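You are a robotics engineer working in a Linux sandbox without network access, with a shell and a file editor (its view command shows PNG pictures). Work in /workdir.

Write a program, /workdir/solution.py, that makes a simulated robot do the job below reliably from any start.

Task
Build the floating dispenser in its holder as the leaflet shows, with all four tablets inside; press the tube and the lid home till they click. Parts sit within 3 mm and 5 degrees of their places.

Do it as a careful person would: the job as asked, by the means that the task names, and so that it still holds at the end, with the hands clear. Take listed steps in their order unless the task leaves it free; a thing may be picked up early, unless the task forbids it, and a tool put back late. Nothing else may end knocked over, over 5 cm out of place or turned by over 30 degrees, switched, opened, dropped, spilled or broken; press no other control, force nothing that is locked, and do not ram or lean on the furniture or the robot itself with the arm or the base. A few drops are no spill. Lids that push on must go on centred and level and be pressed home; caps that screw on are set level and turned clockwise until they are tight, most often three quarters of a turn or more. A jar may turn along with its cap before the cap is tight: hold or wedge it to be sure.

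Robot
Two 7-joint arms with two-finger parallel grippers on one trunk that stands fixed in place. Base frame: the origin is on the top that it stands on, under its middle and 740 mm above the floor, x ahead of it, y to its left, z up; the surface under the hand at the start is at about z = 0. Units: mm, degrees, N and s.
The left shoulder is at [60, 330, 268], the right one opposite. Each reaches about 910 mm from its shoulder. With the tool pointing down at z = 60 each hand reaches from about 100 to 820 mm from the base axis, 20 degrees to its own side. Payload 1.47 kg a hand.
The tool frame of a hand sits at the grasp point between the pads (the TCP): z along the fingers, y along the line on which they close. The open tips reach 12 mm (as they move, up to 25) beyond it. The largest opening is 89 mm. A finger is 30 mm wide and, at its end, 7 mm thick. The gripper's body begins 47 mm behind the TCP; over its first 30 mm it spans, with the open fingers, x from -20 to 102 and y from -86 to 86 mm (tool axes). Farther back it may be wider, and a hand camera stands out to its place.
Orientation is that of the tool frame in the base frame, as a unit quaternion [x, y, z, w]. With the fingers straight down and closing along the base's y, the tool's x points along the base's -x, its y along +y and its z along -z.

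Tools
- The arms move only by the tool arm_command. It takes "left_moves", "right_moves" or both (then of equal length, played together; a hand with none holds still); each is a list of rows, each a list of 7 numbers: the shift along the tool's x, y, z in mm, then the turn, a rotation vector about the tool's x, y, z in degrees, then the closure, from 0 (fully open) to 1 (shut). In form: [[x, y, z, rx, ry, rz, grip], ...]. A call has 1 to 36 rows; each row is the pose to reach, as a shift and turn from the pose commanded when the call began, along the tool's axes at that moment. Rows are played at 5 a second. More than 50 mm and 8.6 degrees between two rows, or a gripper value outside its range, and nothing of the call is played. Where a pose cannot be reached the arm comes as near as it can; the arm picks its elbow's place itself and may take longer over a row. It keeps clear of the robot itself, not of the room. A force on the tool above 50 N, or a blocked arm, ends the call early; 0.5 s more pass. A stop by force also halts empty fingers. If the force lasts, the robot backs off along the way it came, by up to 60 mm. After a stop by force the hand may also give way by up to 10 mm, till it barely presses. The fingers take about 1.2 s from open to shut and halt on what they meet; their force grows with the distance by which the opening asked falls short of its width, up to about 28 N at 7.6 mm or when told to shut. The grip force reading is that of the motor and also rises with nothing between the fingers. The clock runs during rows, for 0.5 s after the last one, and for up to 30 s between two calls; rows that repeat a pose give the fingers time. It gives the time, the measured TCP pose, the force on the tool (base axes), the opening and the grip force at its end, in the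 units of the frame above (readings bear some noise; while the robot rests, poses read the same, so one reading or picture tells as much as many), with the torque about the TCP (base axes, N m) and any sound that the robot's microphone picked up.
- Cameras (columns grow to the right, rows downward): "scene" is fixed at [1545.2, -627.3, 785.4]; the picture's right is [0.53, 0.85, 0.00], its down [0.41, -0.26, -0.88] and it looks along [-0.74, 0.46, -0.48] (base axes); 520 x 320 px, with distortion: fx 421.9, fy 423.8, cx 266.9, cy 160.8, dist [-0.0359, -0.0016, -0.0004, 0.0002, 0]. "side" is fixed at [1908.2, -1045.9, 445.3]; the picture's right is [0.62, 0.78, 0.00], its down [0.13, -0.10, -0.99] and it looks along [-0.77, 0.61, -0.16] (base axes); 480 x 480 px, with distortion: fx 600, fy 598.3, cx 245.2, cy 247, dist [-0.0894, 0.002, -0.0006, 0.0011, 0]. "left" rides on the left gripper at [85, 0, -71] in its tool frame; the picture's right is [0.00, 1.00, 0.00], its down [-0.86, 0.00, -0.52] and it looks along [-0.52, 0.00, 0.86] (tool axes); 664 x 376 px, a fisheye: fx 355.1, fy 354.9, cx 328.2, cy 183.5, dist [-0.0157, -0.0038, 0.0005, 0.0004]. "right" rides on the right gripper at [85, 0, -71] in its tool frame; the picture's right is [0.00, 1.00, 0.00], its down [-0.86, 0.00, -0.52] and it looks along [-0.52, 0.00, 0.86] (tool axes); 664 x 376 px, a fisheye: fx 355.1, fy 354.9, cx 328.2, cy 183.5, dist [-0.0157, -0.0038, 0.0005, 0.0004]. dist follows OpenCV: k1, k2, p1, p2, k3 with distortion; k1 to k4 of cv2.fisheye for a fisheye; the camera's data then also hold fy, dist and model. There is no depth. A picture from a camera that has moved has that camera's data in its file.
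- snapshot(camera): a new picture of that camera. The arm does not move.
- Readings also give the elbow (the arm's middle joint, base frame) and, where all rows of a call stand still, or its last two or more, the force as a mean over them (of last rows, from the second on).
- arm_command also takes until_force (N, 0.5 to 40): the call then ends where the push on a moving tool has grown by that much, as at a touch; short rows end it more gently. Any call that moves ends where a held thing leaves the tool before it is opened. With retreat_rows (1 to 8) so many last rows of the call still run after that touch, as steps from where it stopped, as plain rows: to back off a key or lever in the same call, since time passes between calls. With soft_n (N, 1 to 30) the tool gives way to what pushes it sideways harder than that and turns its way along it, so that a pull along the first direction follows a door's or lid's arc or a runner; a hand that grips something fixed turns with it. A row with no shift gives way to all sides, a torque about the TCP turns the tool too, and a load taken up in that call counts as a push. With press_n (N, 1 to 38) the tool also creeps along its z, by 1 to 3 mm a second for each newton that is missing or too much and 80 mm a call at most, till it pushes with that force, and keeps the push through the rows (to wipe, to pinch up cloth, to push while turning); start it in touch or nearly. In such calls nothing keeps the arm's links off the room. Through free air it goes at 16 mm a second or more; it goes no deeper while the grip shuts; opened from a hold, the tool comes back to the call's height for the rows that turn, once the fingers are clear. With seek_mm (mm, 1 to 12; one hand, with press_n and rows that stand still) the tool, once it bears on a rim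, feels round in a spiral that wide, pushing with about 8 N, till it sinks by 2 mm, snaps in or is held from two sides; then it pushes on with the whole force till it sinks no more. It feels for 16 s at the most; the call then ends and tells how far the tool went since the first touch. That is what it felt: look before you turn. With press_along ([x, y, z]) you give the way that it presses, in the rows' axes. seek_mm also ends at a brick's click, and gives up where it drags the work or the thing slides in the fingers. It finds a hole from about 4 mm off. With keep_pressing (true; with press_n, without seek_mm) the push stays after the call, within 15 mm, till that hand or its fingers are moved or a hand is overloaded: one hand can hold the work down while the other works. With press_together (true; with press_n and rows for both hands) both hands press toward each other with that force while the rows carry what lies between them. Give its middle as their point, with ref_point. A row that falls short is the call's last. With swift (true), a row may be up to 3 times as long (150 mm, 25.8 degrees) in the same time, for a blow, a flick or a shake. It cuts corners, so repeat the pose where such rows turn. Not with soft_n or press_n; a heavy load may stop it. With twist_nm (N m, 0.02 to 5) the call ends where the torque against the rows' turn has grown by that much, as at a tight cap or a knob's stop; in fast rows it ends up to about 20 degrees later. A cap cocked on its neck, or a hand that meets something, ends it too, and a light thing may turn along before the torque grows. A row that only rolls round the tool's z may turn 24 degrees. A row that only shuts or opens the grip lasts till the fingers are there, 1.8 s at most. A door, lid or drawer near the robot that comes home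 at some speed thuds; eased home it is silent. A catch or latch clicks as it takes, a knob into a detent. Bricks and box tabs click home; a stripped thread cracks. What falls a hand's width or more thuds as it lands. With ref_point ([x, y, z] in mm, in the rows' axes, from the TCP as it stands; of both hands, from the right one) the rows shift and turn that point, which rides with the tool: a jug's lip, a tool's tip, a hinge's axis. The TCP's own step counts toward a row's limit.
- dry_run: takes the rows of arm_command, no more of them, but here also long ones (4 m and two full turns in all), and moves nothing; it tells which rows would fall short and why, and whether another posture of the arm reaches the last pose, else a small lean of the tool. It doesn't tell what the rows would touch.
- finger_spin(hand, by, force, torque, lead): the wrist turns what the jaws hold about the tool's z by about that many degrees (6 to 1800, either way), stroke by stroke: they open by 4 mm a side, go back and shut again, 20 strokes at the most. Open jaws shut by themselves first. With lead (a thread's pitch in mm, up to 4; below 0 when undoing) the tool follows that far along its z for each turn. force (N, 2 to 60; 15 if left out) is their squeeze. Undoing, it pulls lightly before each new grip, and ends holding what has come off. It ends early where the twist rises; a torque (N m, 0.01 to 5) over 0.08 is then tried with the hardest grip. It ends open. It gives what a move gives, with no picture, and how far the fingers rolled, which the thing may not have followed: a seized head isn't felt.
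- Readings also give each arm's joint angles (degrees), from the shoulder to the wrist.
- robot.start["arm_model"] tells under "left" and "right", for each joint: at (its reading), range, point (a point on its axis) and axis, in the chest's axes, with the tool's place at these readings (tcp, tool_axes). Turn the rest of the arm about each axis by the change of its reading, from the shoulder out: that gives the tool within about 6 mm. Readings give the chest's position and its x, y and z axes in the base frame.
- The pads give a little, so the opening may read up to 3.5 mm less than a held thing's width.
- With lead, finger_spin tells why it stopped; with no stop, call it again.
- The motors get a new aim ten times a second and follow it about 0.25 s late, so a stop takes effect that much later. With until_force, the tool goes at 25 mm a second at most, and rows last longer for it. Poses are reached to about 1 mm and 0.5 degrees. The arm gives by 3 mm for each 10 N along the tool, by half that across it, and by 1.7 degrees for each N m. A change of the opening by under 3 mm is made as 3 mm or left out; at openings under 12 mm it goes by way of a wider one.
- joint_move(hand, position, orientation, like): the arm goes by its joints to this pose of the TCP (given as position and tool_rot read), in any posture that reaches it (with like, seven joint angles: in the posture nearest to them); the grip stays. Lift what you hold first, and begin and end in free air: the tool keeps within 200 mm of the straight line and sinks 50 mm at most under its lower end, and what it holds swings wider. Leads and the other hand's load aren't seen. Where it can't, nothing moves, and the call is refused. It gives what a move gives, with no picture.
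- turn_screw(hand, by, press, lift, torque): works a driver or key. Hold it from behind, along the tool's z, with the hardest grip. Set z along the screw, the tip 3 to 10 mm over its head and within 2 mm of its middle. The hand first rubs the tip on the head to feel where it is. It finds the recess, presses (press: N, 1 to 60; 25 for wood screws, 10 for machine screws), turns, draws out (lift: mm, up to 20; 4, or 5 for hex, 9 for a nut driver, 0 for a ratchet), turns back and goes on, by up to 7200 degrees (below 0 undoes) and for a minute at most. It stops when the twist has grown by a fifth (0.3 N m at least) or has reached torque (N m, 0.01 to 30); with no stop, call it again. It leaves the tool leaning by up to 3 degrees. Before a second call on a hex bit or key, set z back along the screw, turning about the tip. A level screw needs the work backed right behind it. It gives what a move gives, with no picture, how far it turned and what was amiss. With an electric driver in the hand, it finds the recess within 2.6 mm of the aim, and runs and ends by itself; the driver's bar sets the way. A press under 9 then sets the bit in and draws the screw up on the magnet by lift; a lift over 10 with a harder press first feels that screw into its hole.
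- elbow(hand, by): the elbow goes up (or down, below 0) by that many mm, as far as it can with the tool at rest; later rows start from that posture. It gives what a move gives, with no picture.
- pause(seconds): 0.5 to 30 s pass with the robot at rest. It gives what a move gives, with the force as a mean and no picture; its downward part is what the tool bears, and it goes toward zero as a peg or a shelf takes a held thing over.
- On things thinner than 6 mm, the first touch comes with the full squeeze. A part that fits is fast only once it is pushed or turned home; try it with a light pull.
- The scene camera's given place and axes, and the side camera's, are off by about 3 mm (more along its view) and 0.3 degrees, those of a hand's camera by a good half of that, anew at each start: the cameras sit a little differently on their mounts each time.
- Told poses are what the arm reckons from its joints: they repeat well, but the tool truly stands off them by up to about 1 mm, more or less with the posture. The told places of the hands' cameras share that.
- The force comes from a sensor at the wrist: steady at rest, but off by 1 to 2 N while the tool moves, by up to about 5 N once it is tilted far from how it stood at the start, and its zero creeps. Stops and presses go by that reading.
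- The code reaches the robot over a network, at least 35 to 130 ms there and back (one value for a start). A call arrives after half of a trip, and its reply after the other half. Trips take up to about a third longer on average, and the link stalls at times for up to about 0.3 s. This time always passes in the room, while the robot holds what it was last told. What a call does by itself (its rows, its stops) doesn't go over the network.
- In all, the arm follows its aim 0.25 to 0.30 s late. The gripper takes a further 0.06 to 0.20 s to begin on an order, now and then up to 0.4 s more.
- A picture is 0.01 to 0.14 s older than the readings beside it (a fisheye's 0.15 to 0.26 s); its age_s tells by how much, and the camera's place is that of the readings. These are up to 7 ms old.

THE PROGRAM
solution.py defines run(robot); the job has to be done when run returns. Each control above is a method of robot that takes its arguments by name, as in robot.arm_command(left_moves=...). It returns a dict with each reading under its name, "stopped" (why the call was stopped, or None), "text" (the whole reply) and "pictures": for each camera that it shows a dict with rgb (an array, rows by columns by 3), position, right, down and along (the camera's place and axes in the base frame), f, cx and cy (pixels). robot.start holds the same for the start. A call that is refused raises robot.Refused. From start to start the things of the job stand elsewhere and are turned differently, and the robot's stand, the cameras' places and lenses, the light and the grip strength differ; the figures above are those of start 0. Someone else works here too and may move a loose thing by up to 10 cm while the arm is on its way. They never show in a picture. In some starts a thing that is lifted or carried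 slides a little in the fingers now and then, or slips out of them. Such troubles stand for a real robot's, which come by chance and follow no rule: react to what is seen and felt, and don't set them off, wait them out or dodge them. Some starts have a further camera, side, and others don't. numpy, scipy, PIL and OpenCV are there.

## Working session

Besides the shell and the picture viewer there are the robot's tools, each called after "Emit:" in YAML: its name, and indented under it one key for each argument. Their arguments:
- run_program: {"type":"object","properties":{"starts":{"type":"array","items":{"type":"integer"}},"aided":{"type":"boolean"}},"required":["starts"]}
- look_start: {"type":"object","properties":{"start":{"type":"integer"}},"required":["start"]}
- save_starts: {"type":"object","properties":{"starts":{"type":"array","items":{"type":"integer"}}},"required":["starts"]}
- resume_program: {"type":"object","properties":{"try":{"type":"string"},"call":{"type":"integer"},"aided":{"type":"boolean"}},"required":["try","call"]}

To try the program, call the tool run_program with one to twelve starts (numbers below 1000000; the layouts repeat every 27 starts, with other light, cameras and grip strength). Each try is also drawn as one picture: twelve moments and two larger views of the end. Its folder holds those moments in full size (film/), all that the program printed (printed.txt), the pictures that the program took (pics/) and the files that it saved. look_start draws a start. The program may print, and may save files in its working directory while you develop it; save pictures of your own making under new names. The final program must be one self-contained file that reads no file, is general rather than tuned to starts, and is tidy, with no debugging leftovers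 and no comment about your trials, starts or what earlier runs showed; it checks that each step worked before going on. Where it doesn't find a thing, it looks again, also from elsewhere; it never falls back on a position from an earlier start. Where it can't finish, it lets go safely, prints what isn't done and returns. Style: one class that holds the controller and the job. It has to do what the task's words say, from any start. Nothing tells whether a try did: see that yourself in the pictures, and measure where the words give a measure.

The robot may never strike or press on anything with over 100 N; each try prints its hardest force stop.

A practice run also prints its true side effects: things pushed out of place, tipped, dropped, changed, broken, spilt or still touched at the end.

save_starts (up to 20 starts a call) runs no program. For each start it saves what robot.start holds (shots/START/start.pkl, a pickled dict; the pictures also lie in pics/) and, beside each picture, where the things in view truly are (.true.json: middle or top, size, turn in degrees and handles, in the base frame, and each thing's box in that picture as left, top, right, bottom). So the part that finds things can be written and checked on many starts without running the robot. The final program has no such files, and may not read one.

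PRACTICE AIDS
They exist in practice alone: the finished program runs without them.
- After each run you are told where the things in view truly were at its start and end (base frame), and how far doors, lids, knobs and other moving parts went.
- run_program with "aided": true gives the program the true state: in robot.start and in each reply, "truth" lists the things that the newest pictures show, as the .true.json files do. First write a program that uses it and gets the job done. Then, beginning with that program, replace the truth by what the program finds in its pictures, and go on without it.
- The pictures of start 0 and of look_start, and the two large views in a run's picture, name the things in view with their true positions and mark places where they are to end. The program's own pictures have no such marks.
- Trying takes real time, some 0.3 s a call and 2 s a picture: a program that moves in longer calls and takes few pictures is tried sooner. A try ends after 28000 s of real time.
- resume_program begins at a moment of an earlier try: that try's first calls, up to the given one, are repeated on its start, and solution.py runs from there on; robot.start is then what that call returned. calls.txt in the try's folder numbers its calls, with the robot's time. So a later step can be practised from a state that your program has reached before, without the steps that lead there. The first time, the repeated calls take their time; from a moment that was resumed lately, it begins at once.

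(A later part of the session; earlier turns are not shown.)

```bash
cd /workdir; mkdir -p dev; cat > dev/lst.py <<'E'
import json,glob,pickle
for s in range(40):
    th={}
    for f in sorted(glob.glob(f'shots/{s}/pics/*.true.json')):
        for t in json.load(open(f))['things']:
            th[(t['name'],tuple(t['centre']))]=t
    st=pickle.load(open(f'shots/{s}/start.pkl','rb'))
    print('==',s,list(st['pictures']),st['left_position'],st['right_position'],st['chest position'], st['pictures']['scene']['position'])
    if s<28:
      for k in sorted(th):
        t=th[k]; print('   ',t['name'],t['centre'],t['size'],t['yaw'],t['tilt'],t['foot_top_z'], {a:b for a,b in t.items() if a not in('name','centre','size','yaw','tilt','foot_top_z','box')} or '')
E
python3 dev/lst.py
```

```text
== 0 ['scene', 'right', 'left', 'side'] [426.0, 180.7, 264.3] [366.8, -136.0, 353.6] [-0.1, 0.0, 268.0] [1545.2 -627.3  785.4]
    ballast weight [333.0, -98.0, 7.0] [34.0, 34.0, 13.0] -118.0 0 [0.0, 13.0] 
    biofilm tablet [437.0, -14.0, 8.0] [36.0, 36.0, 16.0] 80.0 0 [0.0, 16.0] 
    biofilm tablet [618.0, 93.0, 8.0] [36.0, 36.0, 16.0] 31.0 0 [0.0, 16.0] 
    biofilm tablet [673.0, 22.0, 8.0] [36.0, 36.0, 16.0] -109.0 0 [0.0, 16.0] 
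    biofilm tablet [737.0, -1.0, 8.0] [36.0, 36.0, 16.0] -122.0 0 [0.0, 16.0] 
    dispenser lid [686.0, -118.0, 9.0] [53.0, 53.0, 17.0] -25.0 0 [0.0, 17.0] 
    float [327.0, 191.0, 19.0] [137.0, 137.0, 38.0] 103.0 0 [0.0, 38.0] 
    flow sleeve [680.0, -201.0, 29.0] [52.0, 52.0, 58.0] -107.0 0 [0.0, 58.0] 
    leaflet [797.0, 259.0, 133.0] [420.0, 193.0, 265.0] -3.0 0 [0.0, 265.0] 
    tablet tube [497.0, -150.0, 27.0] [56.0, 56.0, 125.0] -79.0 85 [-6.0, 61.0] 
== 1 ['scene', 'right', 'left', 'side'] [421.5, 191.0, 286.3] [432.9, -164.3, 290.3] [0.2, 0.1, 267.9] [289.5 747.2 686.3]
    ballast weight [161.0, -51.0, 7.0] [34.0, 34.0, 13.0] -75.0 0 [0.0, 13.0] 
    biofilm tablet [200.0, -272.0, 8.0] [36.0, 36.0, 16.0] -127.0 0 [0.0, 16.0] 
    biofilm tablet [257.0, -175.0, 8.0] [36.0, 36.0, 16.0] 176.0 0 [0.0, 16.0] 
    biofilm tablet [395.0, 154.0, 8.0] [36.0, 36.0, 16.0] 99.0 0 [0.0, 16.0] 
    biofilm tablet [400.0, 57.0, 8.0] [36.0, 36.0, 16.0] -58.0 0 [0.0, 16.0] 
    dispenser lid [230.0, 19.0, 9.0] [53.0, 53.0, 17.0] -20.0 0 [0.0, 17.0] 
    float [521.0, 242.0, 19.0] [137.0, 137.0, 38.0] 170.0 0 [0.0, 38.0] 
    flow sleeve [218.0, 137.0, 29.0] [52.0, 52.0, 58.0] 70.0 0 [0.0, 58.0] 
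    leaflet [654.0, -173.0, 133.0] [420.0, 193.0, 265.0] -91.0 0 [0.0, 265.0] 
    tablet tube [435.0, -187.0, 27.0] [56.0, 56.0, 125.0] -89.0 85 [-6.0, 61.0] 
== 2 ['scene', 'right', 'left', 'side'] [369.1, 279.3, 355.3] [390.2, -35.0, 321.9] [-0.0, -0.0, 268.0] [ 312.9 -649.5  649.1]
    ballast weight [387.0, 57.0, 7.0] [34.0, 34.0, 13.0] -48.0 0 [0.0, 13.0] 
    biofilm tablet [187.0, -103.0, 8.0] [36.0, 36.0, 16.0] -178.0 0 [0.0, 16.0] 
    biofilm tablet [195.0, 202.0, 8.0] [36.0, 36.0, 16.0] 41.0 0 [0.0, 16.0] 
    biofilm tablet [226.0, -207.0, 8.0] [36.0, 36.0, 16.0] -84.0 0 [0.0, 16.0] 
    biofilm tablet [454.0, 52.0, 8.0] [36.0, 36.0, 16.0] -21.0 0 [0.0, 16.0] 
    dispenser lid [124.0, -17.0, 9.0] [53.0, 53.0, 17.0] -87.0 0 [0.0, 17.0] 
    float [456.0, 321.0, 19.0] [137.0, 137.0, 38.0] -153.0 0 [0.0, 38.0] 
    flow sleeve [281.0, 92.0, 29.0] [52.0, 52.0, 58.0] 24.0 0 [0.0, 58.0] 
    leaflet [622.0, -65.0, 133.0] [420.0, 193.0, 265.0] -94.0 0 [0.0, 265.0] 
    tablet tube [367.0, -111.0, 27.0] [56.0, 56.0, 125.0] 53.0 85 [-6.0, 61.0] 
== 3 ['scene', 'right', 'left', 'side'] [357.0, 294.3, 357.0] [385.6, -70.0, 296.7] [0.0, 0.1, 268.0] [-177.2  506.6  886.5]
    ballast weight [285.0, 162.0, 7.0] [34.0, 34.0, 13.0] 87.0 0 [0.0, 13.0] 
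    biofilm tablet [220.0, 83.0, 8.0] [36.0, 36.0, 16.0] 19.0 0 [0.0, 16.0] 
    biofilm tablet [364.0, -236.0, 8.0] [36.0, 36.0, 16.0] 130.0 0 [0.0, 16.0] 
    biofilm tablet [415.0, -86.0, 8.0] [36.0, 36.0, 16.0] 86.0 0 [0.0, 16.0] 
    biofilm tablet [482.0, 57.0, 8.0] [36.0, 36.0, 16.0] 33.0 0 [0.0, 16.0] 
    dispenser lid [125.0, -90.0, 9.0] [53.0, 53.0, 17.0] -142.0 0 [0.0, 17.0] 
    float [324.0, 354.0, 19.0] [137.0, 137.0, 38.0] -8.0 0 [0.0, 38.0] 
    flow sleeve [472.0, 223.0, 29.0] [52.0, 52.0, 58.0] 35.0 0 [0.0, 58.0] 
    leaflet [645.0, -134.0, 133.0] [420.0, 193.0, 265.0] -90.0 0 [0.0, 265.0] 
    tablet tube [123.0, 121.0, 27.0] [56.0, 56.0, 125.0] -93.0 85 [-6.0, 61.0] 
== 4 ['scene', 'right', 'left', 'side'] [368.9, 523.9, 325.9] [390.2, 33.7, 309.1] [0.2, -0.2, 267.9] [-189.  -182.3  867.4]
    ballast weight [214.0, 306.0, 7.0] [34.0, 34.0, 13.0] 165.0 0 [0.0, 13.0] 
    biofilm tablet [166.0, 76.0, 8.0] [36.0, 36.0, 16.0] -173.0 0 [0.0, 16.0] 
    biofilm tablet [182.0, -82.0, 8.0] [36.0, 36.0, 16.0] 146.0 0 [0.0, 16.0] 
    biofilm tablet [358.0, -103.0, 8.0] [36.0, 36.0, 16.0] -154.0 0 [0.0, 16.0] 
    biofilm tablet [422.0, 45.0, 8.0] [36.0, 36.0, 16.0] 175.0 0 [0.0, 16.0] 
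    dispenser lid [303.0, 164.0, 9.0] [53.0, 53.0, 17.0] 63.0 0 [0.0, 17.0] 
    float [499.0, 364.0, 19.0] [137.0, 137.0, 38.0] 169.0 0 [0.0, 38.0] 
    flow sleeve [168.0, 232.0, 29.0] [52.0, 52.0, 58.0] 113.0 0 [0.0, 58.0] 
    leaflet [636.0, 25.0, 133.0] [420.0, 193.0, 265.0] -94.0 0 [0.0, 265.0] 
    tablet tube [327.0, 270.0, 27.0] [56.0, 56.0, 125.0] 166.0 85 [-6.0, 61.0] 
== 5 ['scene', 'right', 'left', 'side'] [366.0, 139.8, 319.6] [440.3, -220.3, 250.2] [0.1, -0.0, 267.9] [1008.5  593.2  788.7]
    ballast weight [446.0, 150.0, 7.0] [34.0, 34.0, 13.0] -81.0 0 [0.0, 13.0] 
    biofilm tablet [277.0, -45.0, 8.0] [36.0, 36.0, 16.0] -143.0 0 [0.0, 16.0] 
    biofilm tablet [366.0, 99.0, 8.0] [36.0, 36.0, 16.0] -66.0 0 [0.0, 16.0] 
    biofilm tablet [425.0, -24.0, 8.0] [36.0, 36.0, 16.0] -21.0 0 [0.0, 16.0] 
    biofilm tablet [452.0, 65.0, 8.0] [36.0, 36.0, 16.0] -99.0 0 [0.0, 16.0] 
    dispenser lid [447.0, -164.0, 9.0] [53.0, 53.0, 17.0] -77.0 0 [0.0, 17.0] 
    float [664.0, 155.0, 19.0] [137.0, 137.0, 38.0] 148.0 0 [0.0, 38.0] 
    flow sleeve [600.0, -149.0, 29.0] [52.0, 52.0, 58.0] 51.0 0 [0.0, 58.0] 
    leaflet [415.0, -384.0, 133.0] [420.0, 193.0, 265.0] -174.0 0 [0.0, 265.0] 
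    tablet tube [780.0, -164.0, 27.0] [56.0, 56.0, 125.0] 11.0 85 [-6.0, 61.0] 
== 6 ['scene', 'right', 'left', 'side'] [363.2, 147.2, 324.6] [401.2, -231.2, 270.3] [-0.1, -0.0, 268.0] [676.6 549.9 798. ]
    ballast weight [240.0, -61.0, 7.0] [34.0, 34.0, 13.0] -126.0 0 [0.0, 13.0] 
    biofilm tablet [111.0, -422.0, 8.0] [36.0, 36.0, 16.0] 119.0 0 [0.0, 16.0] 
    biofilm tablet [389.0, -304.0, 8.0] [36.0, 36.0, 16.0] 124.0 0 [0.0, 16.0] 
    biofilm tablet [416.0, 26.0, 8.0] [36.0, 36.0, 16.0] 72.0 0 [0.0, 16.0] 
    biofilm tablet [451.0, -89.0, 8.0] [36.0, 36.0, 16.0] -77.0 0 [0.0, 16.0] 
    dispenser lid [190.0, -171.0, 9.0] [53.0, 53.0, 17.0] -125.0 0 [0.0, 17.0] 
    float [370.0, 225.0, 19.0] [137.0, 137.0, 38.0] -4.0 0 [0.0, 38.0] 
    flow sleeve [227.0, 17.0, 29.0] [52.0, 52.0, 58.0] -103.0 0 [0.0, 58.0] 
    leaflet [662.0, -338.0, 133.0] [420.0, 193.0, 265.0] -78.0 0 [0.0, 265.0] 
    tablet tube [192.0, 171.0, 27.0] [56.0, 56.0, 125.0] -142.0 85 [-6.0, 61.0] 
== 7 ['scene', 'right', 'left', 'side'] [350.6, 174.2, 344.2] [356.1, -162.6, 338.9] [-0.1, 0.1, 267.8] [1102.7 -136.7  841.7]
    ballast weight [286.0, -80.0, 7.0] [34.0, 34.0, 13.0] -10.0 0 [0.0, 13.0] 
    biofilm tablet [364.0, -22.0, 8.0] [36.0, 36.0, 16.0] 163.0 0 [0.0, 16.0] 
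    biofilm tablet [400.0, -200.0, 8.0] [36.0, 36.0, 16.0] 113.0 0 [0.0, 16.0] 
    biofilm tablet [673.0, 33.0, 8.0] [36.0, 36.0, 16.0] 80.0 0 [0.0, 16.0] 
    biofilm tablet [738.0, -78.0, 8.0] [36.0, 36.0, 16.0] 157.0 0 [0.0, 16.0] 
    dispenser lid [623.0, 113.0, 9.0] [53.0, 53.0, 17.0] 33.0 0 [0.0, 17.0] 
    float [268.0, 158.0, 19.0] [137.0, 137.0, 38.0] 56.0 0 [0.0, 38.0] 
    flow sleeve [478.0, 115.0, 29.0] [52.0, 52.0, 58.0] 83.0 0 [0.0, 58.0] 
    leaflet [592.0, 342.0, 133.0] [420.0, 193.0, 265.0] 1.0 0 [0.0, 265.0] 
    tablet tube [595.0, -194.0, 27.0] [56.0, 56.0, 125.0] 150.0 85 [-6.0, 61.0] 
== 8 ['scene', 'right', 'left', 'side'] [351.8, 475.9, 350.9] [389.0, 43.9, 303.9] [0.1, -0.1, 268.0] [  81.4 -601.8  639. ]
    ballast weight [206.0, 128.0, 7.0] [34.0, 34.0, 13.0] 165.0 0 [0.0, 13.0] 
    biofilm tablet [196.0, 208.0, 8.0] [36.0, 36.0, 16.0] 28.0 0 [0.0, 16.0] 
    biofilm tablet [381.0, -183.0, 8.0] [36.0, 36.0, 16.0] 157.0 0 [0.0, 16.0] 
    biofilm tablet [443.0, 50.0, 8.0] [36.0, 36.0, 16.0] -128.0 0 [0.0, 16.0] 
    biofilm tablet [467.0, -17.0, 8.0] [36.0, 36.0, 16.0] -26.0 0 [0.0, 16.0] 
    dispenser lid [369.0, 203.0, 9.0] [53.0, 53.0, 17.0] 17.0 0 [0.0, 17.0] 
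    float [231.0, 375.0, 19.0] [137.0, 137.0, 38.0] 173.0 0 [0.0, 38.0] 
    flow sleeve [278.0, 209.0, 29.0] [52.0, 52.0, 58.0] -65.0 0 [0.0, 58.0] 
    leaflet [639.0, 16.0, 133.0] [420.0, 193.0, 265.0] -87.0 0 [0.0, 265.0] 
    tablet tube [170.0, -56.0, 27.0] [56.0, 56.0, 125.0] -146.0 85 [-6.0, 61.0] 
== 9 ['scene', 'right', 'left', 'side'] [409.9, 214.3, 280.5] [444.2, -129.9, 283.8] [0.1, -0.0, 268.1] [-276.7 -220.9  607.1]
    ballast weight [340.0, -95.0, 7.0] [34.0, 34.0, 13.0] -149.0 0 [0.0, 13.0] 
    biofilm tablet [417.0, 99.0, 8.0] [36.0, 36.0, 16.0] -155.0 0 [0.0, 16.0] 
    biofilm tablet [630.0, -158.0, 8.0] [36.0, 36.0, 16.0] 165.0 0 [0.0, 16.0] 
    biofilm tablet [742.0, 109.0, 8.0] [36.0, 36.0, 16.0] -9.0 0 [0.0, 16.0] 
    biofilm tablet [810.0, -227.0, 8.0] [36.0, 36.0, 16.0] -118.0 0 [0.0, 16.0] 
    dispenser lid [780.0, 16.0, 9.0] [53.0, 53.0, 17.0] 106.0 0 [0.0, 17.0] 
    float [256.0, 159.0, 19.0] [137.0, 137.0, 38.0] 156.0 0 [0.0, 38.0] 
    flow sleeve [369.0, -199.0, 29.0] [52.0, 52.0, 58.0] -37.0 0 [0.0, 58.0] 
    leaflet [591.0, 341.0, 133.0] [420.0, 193.0, 265.0] 0.0 0 [0.0, 265.0] 
    tablet tube [619.0, 119.0, 27.0] [56.0, 56.0, 125.0] 152.0 85 [-6.0, 61.0] 
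== 10 ['scene', 'right', 'left', 'side'] [455.2, -81.5, 276.5] [366.8, -397.2, 332.1] [-0.1, -0.1, 267.9] [479.  691.5 646. ]
    ballast weight [103.0, 84.0, 7.0] [34.0, 34.0, 13.0] -117.0 0 [0.0, 13.0] 
    biofilm tablet [147.0, -153.0, 8.0] [36.0, 36.0, 16.0] 71.0 0 [0.0, 16.0] 
    biofilm tablet [217.0, -488.0, 8.0] [36.0, 36.0, 16.0] -78.0 0 [0.0, 16.0] 
    biofilm tablet [390.0, -265.0, 8.0] [36.0, 36.0, 16.0] -108.0 0 [0.0, 16.0] 
    biofilm tablet [401.0, -103.0, 8.0] [36.0, 36.0, 16.0] -48.0 0 [0.0, 16.0] 
    dispenser lid [226.0, -325.0, 9.0] [53.0, 53.0, 17.0] -50.0 0 [0.0, 17.0] 
    float [277.0, 211.0, 19.0] [137.0, 137.0, 38.0] -28.0 0 [0.0, 38.0] 
    flow sleeve [147.0, -41.0, 29.0] [52.0, 52.0, 58.0] -59.0 0 [0.0, 58.0] 
    leaflet [578.0, -346.0, 133.0] [420.0, 193.0, 265.0] -88.0 0 [0.0, 265.0] 
    tablet tube [273.0, 23.0, 27.0] [56.0, 56.0, 125.0] 25.0 85 [-6.0, 61.0] 
== 11 ['scene', 'right', 'left', 'side'] [425.6, 181.7, 257.0] [411.1, -212.7, 303.7] [0.0, -0.1, 267.9] [ -97.7 -416.   852.2]
    ballast weight [243.0, -16.0, 7.0] [34.0, 34.0, 13.0] 89.0 0 [0.0, 13.0] 
    biofilm tablet [254.0, -294.0, 8.0] [36.0, 36.0, 16.0] -118.0 0 [0.0, 16.0] 
    biofilm tablet [313.0, 2.0, 8.0] [36.0, 36.0, 16.0] -101.0 0 [0.0, 16.0] 
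    biofilm tablet [415.0, -209.0, 8.0] [36.0, 36.0, 16.0] -161.0 0 [0.0, 16.0] 
    biofilm tablet [487.0, -242.0, 8.0] [36.0, 36.0, 16.0] -64.0 0 [0.0, 16.0] 
    dispenser lid [172.0, -186.0, 9.0] [53.0, 53.0, 17.0] -8.0 0 [0.0, 17.0] 
    float [493.0, 188.0, 19.0] [137.0, 137.0, 38.0] -3.0 0 [0.0, 38.0] 
    flow sleeve [269.0, 147.0, 29.0] [52.0, 52.0, 58.0] 4.0 0 [0.0, 58.0] 
    leaflet [635.0, -191.0, 133.0] [420.0, 193.0, 265.0] -91.0 0 [0.0, 265.0] 
    tablet tube [453.0, -56.0, 27.0] [56.0, 56.0, 125.0] -86.0 85 [-6.0, 61.0] 
== 12 ['scene', 'right', 'left', 'side'] [438.7, 148.1, 287.9] [393.4, -244.0, 298.6] [0.1, 0.1, 267.8] [725.7 255.4 921.6]
    ballast weight [234.0, -69.0, 7.0] [34.0, 34.0, 13.0] 133.0 0 [0.0, 13.0] 
    biofilm tablet [322.0, -257.0, 8.0] [36.0, 36.0, 16.0] 59.0 0 [0.0, 16.0] 
    biofilm tablet [398.0, -269.0, 8.0] [36.0, 36.0, 16.0] 3.0 0 [0.0, 16.0] 
    biofilm tablet [447.0, -11.0, 8.0] [36.0, 36.0, 16.0] -130.0 0 [0.0, 16.0] 
    biofilm tablet [458.0, -97.0, 8.0] [36.0, 36.0, 16.0] 164.0 0 [0.0, 16.0] 
    dispenser lid [157.0, -130.0, 9.0] [53.0, 53.0, 17.0] -132.0 0 [0.0, 17.0] 
    float [263.0, 242.0, 19.0] [137.0, 137.0, 38.0] 0.0 0 [0.0, 38.0] 
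    flow sleeve [342.0, 45.0, 29.0] [52.0, 52.0, 58.0] -164.0 0 [0.0, 58.0] 
    leaflet [600.0, -334.0, 133.0] [420.0, 193.0, 265.0] -91.0 0 [0.0, 265.0] 
    tablet tube [502.0, 120.0, 27.0] [56.0, 56.0, 125.0] 179.0 85 [-6.0, 61.0] 
== 13 ['scene', 'right', 'left', 'side'] [378.0, 266.9, 357.0] [384.6, -75.0, 331.1] [-0.1, -0.1, 267.9] [ 234.4 -582.6  770.6]
    ballast weight [385.0, -31.0, 7.0] [34.0, 34.0, 13.0] 176.0 0 [0.0, 13.0] 
    biofilm tablet [219.0, -194.0, 8.0] [36.0, 36.0, 16.0] 26.0 0 [0.0, 16.0] 
    biofilm tablet [288.0, -188.0, 8.0] [36.0, 36.0, 16.0] 17.0 0 [0.0, 16.0] 
    biofilm tablet [372.0, 129.0, 8.0] [36.0, 36.0, 16.0] -101.0 0 [0.0, 16.0] 
    biofilm tablet [379.0, -141.0, 8.0] [36.0, 36.0, 16.0] -25.0 0 [0.0, 16.0] 
    dispenser lid [135.0, -126.0, 9.0] [53.0, 53.0, 17.0] 35.0 0 [0.0, 17.0] 
    float [219.0, 300.0, 19.0] [137.0, 137.0, 38.0] 70.0 0 [0.0, 38.0] 
    flow sleeve [152.0, 155.0, 29.0] [52.0, 52.0, 58.0] -93.0 0 [0.0, 58.0] 
    leaflet [549.0, -71.0, 133.0] [420.0, 193.0, 265.0] -87.0 0 [0.0, 265.0] 
    tablet tube [138.0, -4.0, 27.0] [56.0, 56.0, 125.0] 151.0 85 [-6.0, 61.0] 
== 14 ['scene', 'right', 'left', 'side'] [462.8, 3.5, 325.4] [359.7, -372.3, 333.9] [0.0, 0.1, 268.0] [400.  616.4 655.4]
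    ballast weight [227.0, -35.0, 7.0] [34.0, 34.0, 13.0] 172.0 0 [0.0, 13.0] 
    biofilm tablet [141.0, -4.0, 8.0] [36.0, 36.0, 16.0] -53.0 0 [0.0, 16.0] 
    biofilm tablet [200.0, -398.0, 8.0] [36.0, 36.0, 16.0] -99.0 0 [0.0, 16.0] 
    biofilm tablet [343.0, -197.0, 8.0] [36.0, 36.0, 16.0] 73.0 0 [0.0, 16.0] 
    biofilm tablet [388.0, -9.0, 8.0] [36.0, 36.0, 16.0] -42.0 0 [0.0, 16.0] 
    dispenser lid [461.0, -88.0, 9.0] [53.0, 53.0, 17.0] 157.0 0 [0.0, 17.0] 
    float [377.0, 138.0, 19.0] [137.0, 137.0, 38.0] -148.0 0 [0.0, 38.0] 
    flow sleeve [142.0, -166.0, 29.0] [52.0, 52.0, 58.0] -120.0 0 [0.0, 58.0] 
    leaflet [665.0, -91.0, 133.0] [420.0, 193.0, 265.0] -91.0 0 [0.0, 265.0] 
    tablet tube [174.0, 136.0, 27.0] [56.0, 56.0, 125.0] 154.0 85 [-6.0, 61.0] 
== 15 ['scene', 'right', 'left', 'side'] [378.6, 99.0, 325.1] [543.4, -324.2, 265.0] [-0.1, -0.0, 268.1] [  48.2 -431.8  887.7]
    ballast weight [145.0, -123.0, 7.0] [34.0, 34.0, 13.0] -68.0 0 [0.0, 13.0] 
    biofilm tablet [289.0, -286.0, 8.0] [36.0, 36.0, 16.0] -59.0 0 [0.0, 16.0] 
    biofilm tablet [324.0, 94.0, 8.0] [36.0, 36.0, 16.0] 16.0 0 [0.0, 16.0] 
    biofilm tablet [378.0, -315.0, 8.0] [36.0, 36.0, 16.0] -155.0 0 [0.0, 16.0] 
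    biofilm tablet [383.0, -180.0, 8.0] [36.0, 36.0, 16.0] -99.0 0 [0.0, 16.0] 
    dispenser lid [139.0, -211.0, 9.0] [53.0, 53.0, 17.0] -162.0 0 [0.0, 17.0] 
    float [511.0, 276.0, 19.0] [137.0, 137.0, 38.0] -70.0 0 [0.0, 38.0] 
    flow sleeve [263.0, 210.0, 29.0] [52.0, 52.0, 58.0] -22.0 0 [0.0, 58.0] 
    leaflet [656.0, -89.0, 133.0] [420.0, 193.0, 265.0] -87.0 0 [0.0, 265.0] 
    tablet tube [402.0, 22.0, 27.0] [56.0, 56.0, 125.0] 96.0 85 [-6.0, 61.0] 
== 16 ['scene', 'right', 'left', 'side'] [353.2, 169.2, 332.3] [375.5, -110.9, 351.4] [-0.0, -0.1, 268.1] [1068.1  614.4  728. ]
    ballast weight [813.0, 43.0, 7.0] [34.0, 34.0, 13.0] 165.0 0 [0.0, 13.0] 
    biofilm tablet [336.0, 194.0, 8.0] [36.0, 36.0, 16.0] -20.0 0 [0.0, 16.0] 
    biofilm tablet [350.0, -1.0, 8.0] [36.0, 36.0, 16.0] 18.0 0 [0.0, 16.0] 
    biofilm tablet [482.0, 195.0, 8.0] [36.0, 36.0, 16.0] 159.0 0 [0.0, 16.0] 
    biofilm tablet [487.0, 77.0, 8.0] [36.0, 36.0, 16.0] 127.0 0 [0.0, 16.0] 
    dispenser lid [437.0, -114.0, 9.0] [53.0, 53.0, 17.0] 157.0 0 [0.0, 17.0] 
    float [730.0, -156.0, 19.0] [137.0, 137.0, 38.0] -119.0 0 [0.0, 38.0] 
    flow sleeve [688.0, 121.0, 29.0] [52.0, 52.0, 58.0] 178.0 0 [0.0, 58.0] 
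    leaflet [493.0, -384.0, 133.0] [420.0, 193.0, 265.0] -174.0 0 [0.0, 265.0] 
    tablet tube [691.0, 21.0, 27.0] [56.0, 56.0, 125.0] -166.0 85 [-6.0, 61.0] 
== 17 ['scene', 'right', 'left', 'side'] [364.9, 141.9, 312.4] [353.7, -167.7, 335.4] [-0.0, -0.1, 268.0] [1114.4 -113.3  790. ]
    ballast weight [493.0, -167.0, 7.0] [34.0, 34.0, 13.0] 121.0 0 [0.0, 13.0] 
    biofilm tablet [436.0, -81.0, 8.0] [36.0, 36.0, 16.0] -7.0 0 [0.0, 16.0] 
    biofilm tablet [547.0, 95.0, 8.0] [36.0, 36.0, 16.0] 24.0 0 [0.0, 16.0] 
    biofilm tablet [549.0, 13.0, 8.0] [36.0, 36.0, 16.0] -81.0 0 [0.0, 16.0] 
    biofilm tablet [686.0, -189.0, 8.0] [36.0, 36.0, 16.0] -55.0 0 [0.0, 16.0] 
    dispenser lid [485.0, 191.0, 9.0] [53.0, 53.0, 17.0] -75.0 0 [0.0, 17.0] 
    float [176.0, 24.0, 19.0] [137.0, 137.0, 38.0] -22.0 0 [0.0, 38.0] 
    flow sleeve [629.0, -6.0, 29.0] [52.0, 52.0, 58.0] -115.0 0 [0.0, 58.0] 
    leaflet [506.0, 366.0, 133.0] [420.0, 193.0, 265.0] 7.0 0 [0.0, 265.0] 
    tablet tube [352.0, 141.0, 27.0] [56.0, 56.0, 125.0] 56.0 85 [-6.0, 61.0] 
== 18 ['scene', 'right', 'left', 'side'] [379.5, 97.4, 316.9] [395.8, -240.2, 330.1] [0.0, 0.1, 267.9] [ 625.5 -522.7  751.9]
    ballast weight [163.0, -179.0, 7.0] [34.0, 34.0, 13.0] 27.0 0 [0.0, 13.0] 
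    biofilm tablet [276.0, -285.0, 8.0] [36.0, 36.0, 16.0] -168.0 0 [0.0, 16.0] 
    biofilm tablet [308.0, -219.0, 8.0] [36.0, 36.0, 16.0] 152.0 0 [0.0, 16.0] 
    biofilm tablet [363.0, -331.0, 8.0] [36.0, 36.0, 16.0] 180.0 0 [0.0, 16.0] 
    biofilm tablet [370.0, -127.0, 8.0] [36.0, 36.0, 16.0] -63.0 0 [0.0, 16.0] 
    dispenser lid [357.0, -12.0, 9.0] [53.0, 53.0, 17.0] 77.0 0 [0.0, 17.0] 
    float [321.0, 205.0, 19.0] [137.0, 137.0, 38.0] 31.0 0 [0.0, 38.0] 
    flow sleeve [438.0, -186.0, 29.0] [52.0, 52.0, 58.0] 1.0 0 [0.0, 58.0] 
    leaflet [593.0, -149.0, 133.0] [420.0, 193.0, 265.0] -90.0 0 [0.0, 265.0] 
    tablet tube [122.0, -49.0, 27.0] [56.0, 56.0, 125.0] -129.0 85 [-6.0, 61.0] 
== 19 ['scene', 'right', 'left', 'side'] [370.3, 128.4, 335.8] [425.1, -182.9, 289.2] [-0.1, 0.1, 267.8] [1344.9 -561.6 1145.2]
    ballast weight [368.0, -92.0, 7.0] [34.0, 34.0, 13.0] -141.0 0 [0.0, 13.0] 
    biofilm tablet [478.0, 173.0, 8.0] [36.0, 36.0, 16.0] 157.0 0 [0.0, 16.0] 
    biofilm tablet [602.0, -44.0, 8.0] [36.0, 36.0, 16.0] 178.0 0 [0.0, 16.0] 
    biofilm tablet [666.0, -37.0, 8.0] [36.0, 36.0, 16.0] -145.0 0 [0.0, 16.0] 
    biofilm tablet [726.0, -180.0, 8.0] [36.0, 36.0, 16.0] -49.0 0 [0.0, 16.0] 
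    dispenser lid [603.0, 160.0, 9.0] [53.0, 53.0, 17.0] -90.0 0 [0.0, 17.0] 
    float [202.0, -63.0, 19.0] [137.0, 137.0, 38.0] 35.0 0 [0.0, 38.0] 
    flow sleeve [602.0, -115.0, 29.0] [52.0, 52.0, 58.0] -101.0 0 [0.0, 58.0] 
    tablet tube [283.0, 110.0, 27.0] [56.0, 56.0, 125.0] 85.0 85 [-6.0, 61.0] 
== 20 ['scene', 'right', 'left', 'side'] [435.1, 157.8, 277.1] [352.8, -170.5, 354.5] [0.1, 0.1, 267.8] [1068.   323.8  741.7]
    ballast weight [624.0, -202.0, 7.0] [34.0, 34.0, 13.0] 125.0 0 [0.0, 13.0] 
    biofilm tablet [205.0, 34.0, 8.0] [36.0, 36.0, 16.0] 73.0 0 [0.0, 16.0] 
    biofilm tablet [212.0, 190.0, 8.0] [36.0, 36.0, 16.0] -82.0 0 [0.0, 16.0] 
    biofilm tablet [313.0, -36.0, 8.0] [36.0, 36.0, 16.0] -7.0 0 [0.0, 16.0] 
    biofilm tablet [435.0, -203.0, 8.0] [36.0, 36.0, 16.0] -99.0 0 [0.0, 16.0] 
    dispenser lid [297.0, -133.0, 9.0] [53.0, 53.0, 17.0] -131.0 0 [0.0, 17.0] 
    float [674.0, -63.0, 19.0] [137.0, 137.0, 38.0] 116.0 0 [0.0, 38.0] 
    flow sleeve [720.0, 122.0, 29.0] [52.0, 52.0, 58.0] -130.0 0 [0.0, 58.0] 
    leaflet [475.0, -354.0, 133.0] [420.0, 193.0, 265.0] 180.0 0 [0.0, 265.0] 
    tablet tube [505.0, 199.0, 27.0] [56.0, 56.0, 125.0] 154.0 85 [-6.0, 61.0] 
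== 21 ['scene', 'right', 'left', 'side'] [453.1, 270.5, 262.2] [417.6, -199.0, 258.9] [0.2, 0.2, 268.0] [-524.2  953.8 1343.4]
    ballast weight [464.0, 62.0, 7.0] [34.0, 34.0, 13.0] -160.0 0 [0.0, 13.0] 
    biofilm tablet [159.0, -43.0, 8.0] [36.0, 36.0, 16.0] 28.0 0 [0.0, 16.0] 
    biofilm tablet [309.0, -138.0, 8.0] [36.0, 36.0, 16.0] -59.0 0 [0.0, 16.0] 
    biofilm tablet [447.0, -51.0, 8.0] [36.0, 36.0, 16.0] 35.0 0 [0.0, 16.0] 
    biofilm tablet [472.0, -236.0, 8.0] [36.0, 36.0, 16.0] -105.0 0 [0.0, 16.0] 
    dispenser lid [395.0, -173.0, 9.0] [53.0, 53.0, 17.0] -176.0 0 [0.0, 17.0] 
    float [470.0, 305.0, 19.0] [137.0, 137.0, 38.0] 138.0 0 [0.0, 38.0] 
    flow sleeve [255.0, 309.0, 29.0] [52.0, 52.0, 58.0] 168.0 0 [0.0, 58.0] 
    leaflet [669.0, -172.0, 133.0] [420.0, 193.0, 265.0] -85.0 0 [0.0, 265.0] 
    tablet tube [175.0, -218.0, 27.0] [56.0, 56.0, 125.0] -141.0 85 [-6.0, 61.0] 
== 22 ['scene', 'right', 'left', 'side'] [390.0, 35.5, 277.0] [425.5, -478.6, 287.1] [0.1, 0.0, 268.1] [-262.   336.5  716. ]
    ballast weight [272.0, -200.0, 7.0] [34.0, 34.0, 13.0] 133.0 0 [0.0, 13.0] 
    biofilm tablet [334.0, -71.0, 8.0] [36.0, 36.0, 16.0] -115.0 0 [0.0, 16.0] 
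    biofilm tablet [482.0, -57.0, 8.0] [36.0, 36.0, 16.0] -74.0 0 [0.0, 16.0] 
    biofilm tablet [548.0, -157.0, 8.0] [36.0, 36.0, 16.0] 165.0 0 [0.0, 16.0] 
    biofilm tablet [642.0, -244.0, 8.0] [36.0, 36.0, 16.0] -32.0 0 [0.0, 16.0] 
    dispenser lid [462.0, -440.0, 9.0] [53.0, 53.0, 17.0] 1.0 0 [0.0, 17.0] 
    float [191.0, 208.0, 19.0] [137.0, 137.0, 38.0] 11.0 0 [0.0, 38.0] 
    flow sleeve [504.0, -298.0, 29.0] [52.0, 52.0, 58.0] 120.0 0 [0.0, 58.0] 
    leaflet [682.0, 12.0, 133.0] [420.0, 193.0, 265.0] -55.0 0 [0.0, 265.0] 
    tablet tube [192.0, -78.0, 27.0] [56.0, 56.0, 125.0] 59.0 85 [-6.0, 61.0] 
== 23 ['scene', 'right', 'left', 'side'] [445.0, 431.2, 333.8] [386.3, -66.3, 348.6] [0.1, -0.0, 267.9] [112.5 738.8 845.8]
    ballast weight [371.0, 218.0, 7.0] [34.0, 34.0, 13.0] -26.0 0 [0.0, 13.0] 
    biofilm tablet [232.0, 16.0, 8.0] [36.0, 36.0, 16.0] -107.0 0 [0.0, 16.0] 
    biofilm tablet [244.0, 150.0, 8.0] [36.0, 36.0, 16.0] -152.0 0 [0.0, 16.0] 
    biofilm tablet [300.0, -269.0, 8.0] [36.0, 36.0, 16.0] 22.0 0 [0.0, 16.0] 
    biofilm tablet [366.0, -199.0, 8.0] [36.0, 36.0, 16.0] 47.0 0 [0.0, 16.0] 
    dispenser lid [464.0, -211.0, 9.0] [53.0, 53.0, 17.0] 30.0 0 [0.0, 17.0] 
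    float [437.0, 383.0, 19.0] [137.0, 137.0, 38.0] -152.0 0 [0.0, 38.0] 
    flow sleeve [165.0, 233.0, 29.0] [52.0, 52.0, 58.0] 49.0 0 [0.0, 58.0] 
    leaflet [688.0, -66.0, 133.0] [420.0, 193.0, 265.0] -86.0 0 [0.0, 265.0] 
    tablet tube [259.0, 359.0, 27.0] [56.0, 56.0, 125.0] -70.0 85 [-6.0, 61.0] 
== 24 ['scene', 'right', 'left', 'side'] [361.6, 150.3, 311.6] [434.5, -158.2, 249.5] [-0.1, 0.1, 268.0] [196.9 723.2 678.4]
    ballast weight [248.0, 233.0, 7.0] [34.0, 34.0, 13.0] 151.0 0 [0.0, 13.0] 
    biofilm tablet [353.0, 60.0, 8.0] [36.0, 36.0, 16.0] -127.0 0 [0.0, 16.0] 
    biofilm tablet [399.0, -337.0, 8.0] [36.0, 36.0, 16.0] 62.0 0 [0.0, 16.0] 
    biofilm tablet [443.0, -44.0, 8.0] [36.0, 36.0, 16.0] -164.0 0 [0.0, 16.0] 
    biofilm tablet [510.0, -236.0, 8.0] [36.0, 36.0, 16.0] 97.0 0 [0.0, 16.0] 
    dispenser lid [167.0, -152.0, 9.0] [53.0, 53.0, 17.0] 38.0 0 [0.0, 17.0] 
    float [403.0, 262.0, 19.0] [137.0, 137.0, 38.0] 72.0 0 [0.0, 38.0] 
    flow sleeve [146.0, 19.0, 29.0] [52.0, 52.0, 58.0] 10.0 0 [0.0, 58.0] 
    leaflet [679.0, -129.0, 133.0] [420.0, 193.0, 265.0] -97.0 0 [0.0, 265.0] 
    tablet tube [447.0, 83.0, 27.0] [56.0, 56.0, 125.0] -84.0 85 [-6.0, 61.0] 
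== 25 ['scene', 'right', 'left', 'side'] [378.4, 100.4, 340.8] [351.2, -301.4, 326.3] [-0.1, -0.1, 267.9] [658.7 500.  778.8]
    ballast weight [260.0, 114.0, 7.0] [34.0, 34.0, 13.0] -6.0 0 [0.0, 13.0] 
    biofilm tablet [163.0, -205.0, 8.0] [36.0, 36.0, 16.0] -24.0 0 [0.0, 16.0] 
    biofilm tablet [349.0, -348.0, 8.0] [36.0, 36.0, 16.0] 29.0 0 [0.0, 16.0] 
    biofilm tablet [362.0, 4.0, 8.0] [36.0, 36.0, 16.0] 10.0 0 [0.0, 16.0] 
    biofilm tablet [480.0, -106.0, 8.0] [36.0, 36.0, 16.0] -88.0 0 [0.0, 16.0] 
    dispenser lid [224.0, -373.0, 9.0] [53.0, 53.0, 17.0] -133.0 0 [0.0, 17.0] 
    float [455.0, 164.0, 19.0] [137.0, 137.0, 38.0] -78.0 0 [0.0, 38.0] 
    flow sleeve [247.0, 3.0, 29.0] [52.0, 52.0, 58.0] 146.0 0 [0.0, 58.0] 
    leaflet [686.0, -237.0, 133.0] [420.0, 193.0, 265.0] -85.0 0 [0.0, 265.0] 
    tablet tube [443.0, -195.0, 27.0] [56.0, 56.0, 125.0] 30.0 85 [-6.0, 61.0] 
== 26 ['scene', 'right', 'left', 'side'] [380.1, 264.0, 357.0] [461.8, -24.1, 341.8] [0.1, -0.1, 267.9] [-211.8  509.4  846.5]
    ballast weight [233.0, 142.0, 7.0] [34.0, 34.0, 13.0] -70.0 0 [0.0, 13.0] 
    biofilm tablet [68.0, 128.0, 8.0] [36.0, 36.0, 16.0] -41.0 0 [0.0, 16.0] 
    biofilm tablet [193.0, -213.0, 8.0] [36.0, 36.0, 16.0] 104.0 0 [0.0, 16.0] 
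    biofilm tablet [324.0, 160.0, 8.0] [36.0, 36.0, 16.0] 47.0 0 [0.0, 16.0] 
    biofilm tablet [433.0, 149.0, 8.0] [36.0, 36.0, 16.0] -26.0 0 [0.0, 16.0] 
    dispenser lid [420.0, 34.0, 9.0] [53.0, 53.0, 17.0] -138.0 0 [0.0, 17.0] 
    float [531.0, 291.0, 19.0] [137.0, 137.0, 38.0] 131.0 0 [0.0, 38.0] 
    flow sleeve [265.0, -71.0, 29.0] [52.0, 52.0, 58.0] -95.0 0 [0.0, 58.0] 
    leaflet [601.0, -83.0, 133.0] [420.0, 193.0, 265.0] -85.0 0 [0.0, 265.0] 
    tablet tube [146.0, -50.0, 27.0] [56.0, 56.0, 125.0] -46.0 85 [-6.0, 61.0] 
== 27 ['scene', 'right', 'left', 'side'] [356.4, 162.2, 327.4] [415.3, -202.9, 256.8] [-0.1, -0.1, 267.9] [1391.2 -585.8 1006.1]
    ballast weight [333.0, -98.0, 7.0] [34.0, 34.0, 13.0] -118.0 0 [0.0, 13.0] 
    biofilm tablet [437.0, -14.0, 8.0] [36.0, 36.0, 16.0] 80.0 0 [0.0, 16.0] 
    biofilm tablet [618.0, 93.0, 8.0] [36.0, 36.0, 16.0] 31.0 0 [0.0, 16.0] 
    biofilm tablet [673.0, 22.0, 8.0] [36.0, 36.0, 16.0] -109.0 0 [0.0, 16.0] 
    biofilm tablet [737.0, -1.0, 8.0] [36.0, 36.0, 16.0] -122.0 0 [0.0, 16.0] 
    dispenser lid [686.0, -118.0, 9.0] [53.0, 53.0, 17.0] -25.0 0 [0.0, 17.0] 
    float [327.0, 191.0, 19.0] [137.0, 137.0, 38.0] 103.0 0 [0.0, 38.0] 
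    flow sleeve [680.0, -201.0, 29.0] [52.0, 52.0, 58.0] -107.0 0 [0.0, 58.0] 
    tablet tube [497.0, -150.0, 27.0] [56.0, 56.0, 125.0] -79.0 85 [-6.0, 61.0] 
== 28 ['scene', 'right', 'left', 'side'] [389.7, 249.8, 320.3] [439.2, -145.6, 256.6] [0.1, 0.1, 267.9] [ 452.7 -840.2 1090.4]
== 29 ['scene', 'right', 'left', 'side'] [415.0, 389.3, 335.0] [453.1, -95.4, 277.5] [0.2, 0.2, 267.9] [ 613.6 -740.2 1008.5]
== 30 ['scene', 'right', 'left', 'side'] [404.3, 225.5, 328.5] [384.6, -69.2, 332.0] [-0.1, 0.1, 268.1] [-139.3  516.3  902.8]
== 31 ['scene', 'right', 'left', 'side'] [347.1, 441.6, 357.0] [389.4, 43.4, 317.8] [0.1, -0.0, 268.0] [-172.7 -223.6  841.1]
== 32 ['scene', 'right', 'left', 'side'] [430.7, 170.5, 297.8] [337.5, -198.6, 346.0] [-0.1, 0.1, 268.0] [1193.5  321.   802.4]
== 33 ['scene', 'right', 'left', 'side'] [438.2, 148.9, 289.3] [412.2, -210.1, 269.9] [0.0, -0.1, 268.3] [-225.5  266.8  928.4]
== 34 ['scene', 'right', 'left', 'side'] [364.9, 143.0, 325.5] [376.1, -109.6, 312.7] [-0.1, 0.1, 267.9] [1118.1 -269.4  804.3]
== 35 ['scene', 'right', 'left', 'side'] [367.5, 387.5, 341.4] [459.1, 60.2, 275.1] [-0.1, 0.1, 268.1] [-44.4 834.3 596.9]
== 36 ['scene', 'right', 'left', 'side'] [417.4, 199.8, 282.1] [440.8, -140.9, 278.4] [-0.3, 0.1, 268.0] [ 957.6 -468.8  856.5]
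== 37 ['scene', 'right', 'left', 'side'] [457.0, -74.8, 250.9] [401.9, -488.5, 265.1] [0.1, 0.0, 267.8] [397.6 657.3 738.8]
== 38 ['scene', 'right', 'left', 'side'] [372.2, 121.2, 352.2] [401.0, -230.9, 275.9] [0.1, 0.2, 267.9] [ 715.6 1173.4 1157.5]
== 39 ['scene', 'right', 'left', 'side'] [371.3, 124.6, 300.4] [436.9, -259.9, 301.3] [0.2, -0.0, 268.0] [703.4 498.4 765.5]
```

```bash
cd /workdir; cat > dev/sheet.py <<'E'
import sys,cv2,numpy as np
def sheet(files,out,cols=3,scale=1.0):
    ims=[cv2.imread(f) for f in files]
    h=max(i.shape[0] for i in ims); w=max(i.shape[1] for i in ims)
    rows=(len(ims)+cols-1)//cols
    S=np.zeros((rows*h,cols*w,3),np.uint8)
    for k,(i,f) in enumerate(zip(ims,files)):
        i=i.copy(); cv2.putText(i,'/'.join(f.split('/')[-3::2]),(3,14),0,0.45,(0,255,255),1)
        S[k//cols*h:k//cols*h+i.shape[0],k%cols*w:k%cols*w+i.shape[1]]=i
    if scale!=1: S=cv2.resize(S,None,fx=scale,fy=scale,interpolation=cv2.INTER_AREA if scale<1 else cv2.INTER_CUBIC)
    cv2.imwrite(out,S)
if __name__=='__main__':
    sheet(sys.argv[4:],sys.argv[1],int(sys.argv[2]),float(sys.argv[3]))
E
python3 dev/sheet.py dev/a.png 3 1 $(for s in 1 2 3 4 5 6 7 8 9 10 11 12; do echo shots/$s/pics/000_scene.png; done)
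python3 dev/sheet.py dev/b.png 3 1 $(for s in 1 2 3 4 5 6 7 8 9 10 11 12; do echo shots/$s/pics/000_right.png; done)
```

```text
(no output)
```

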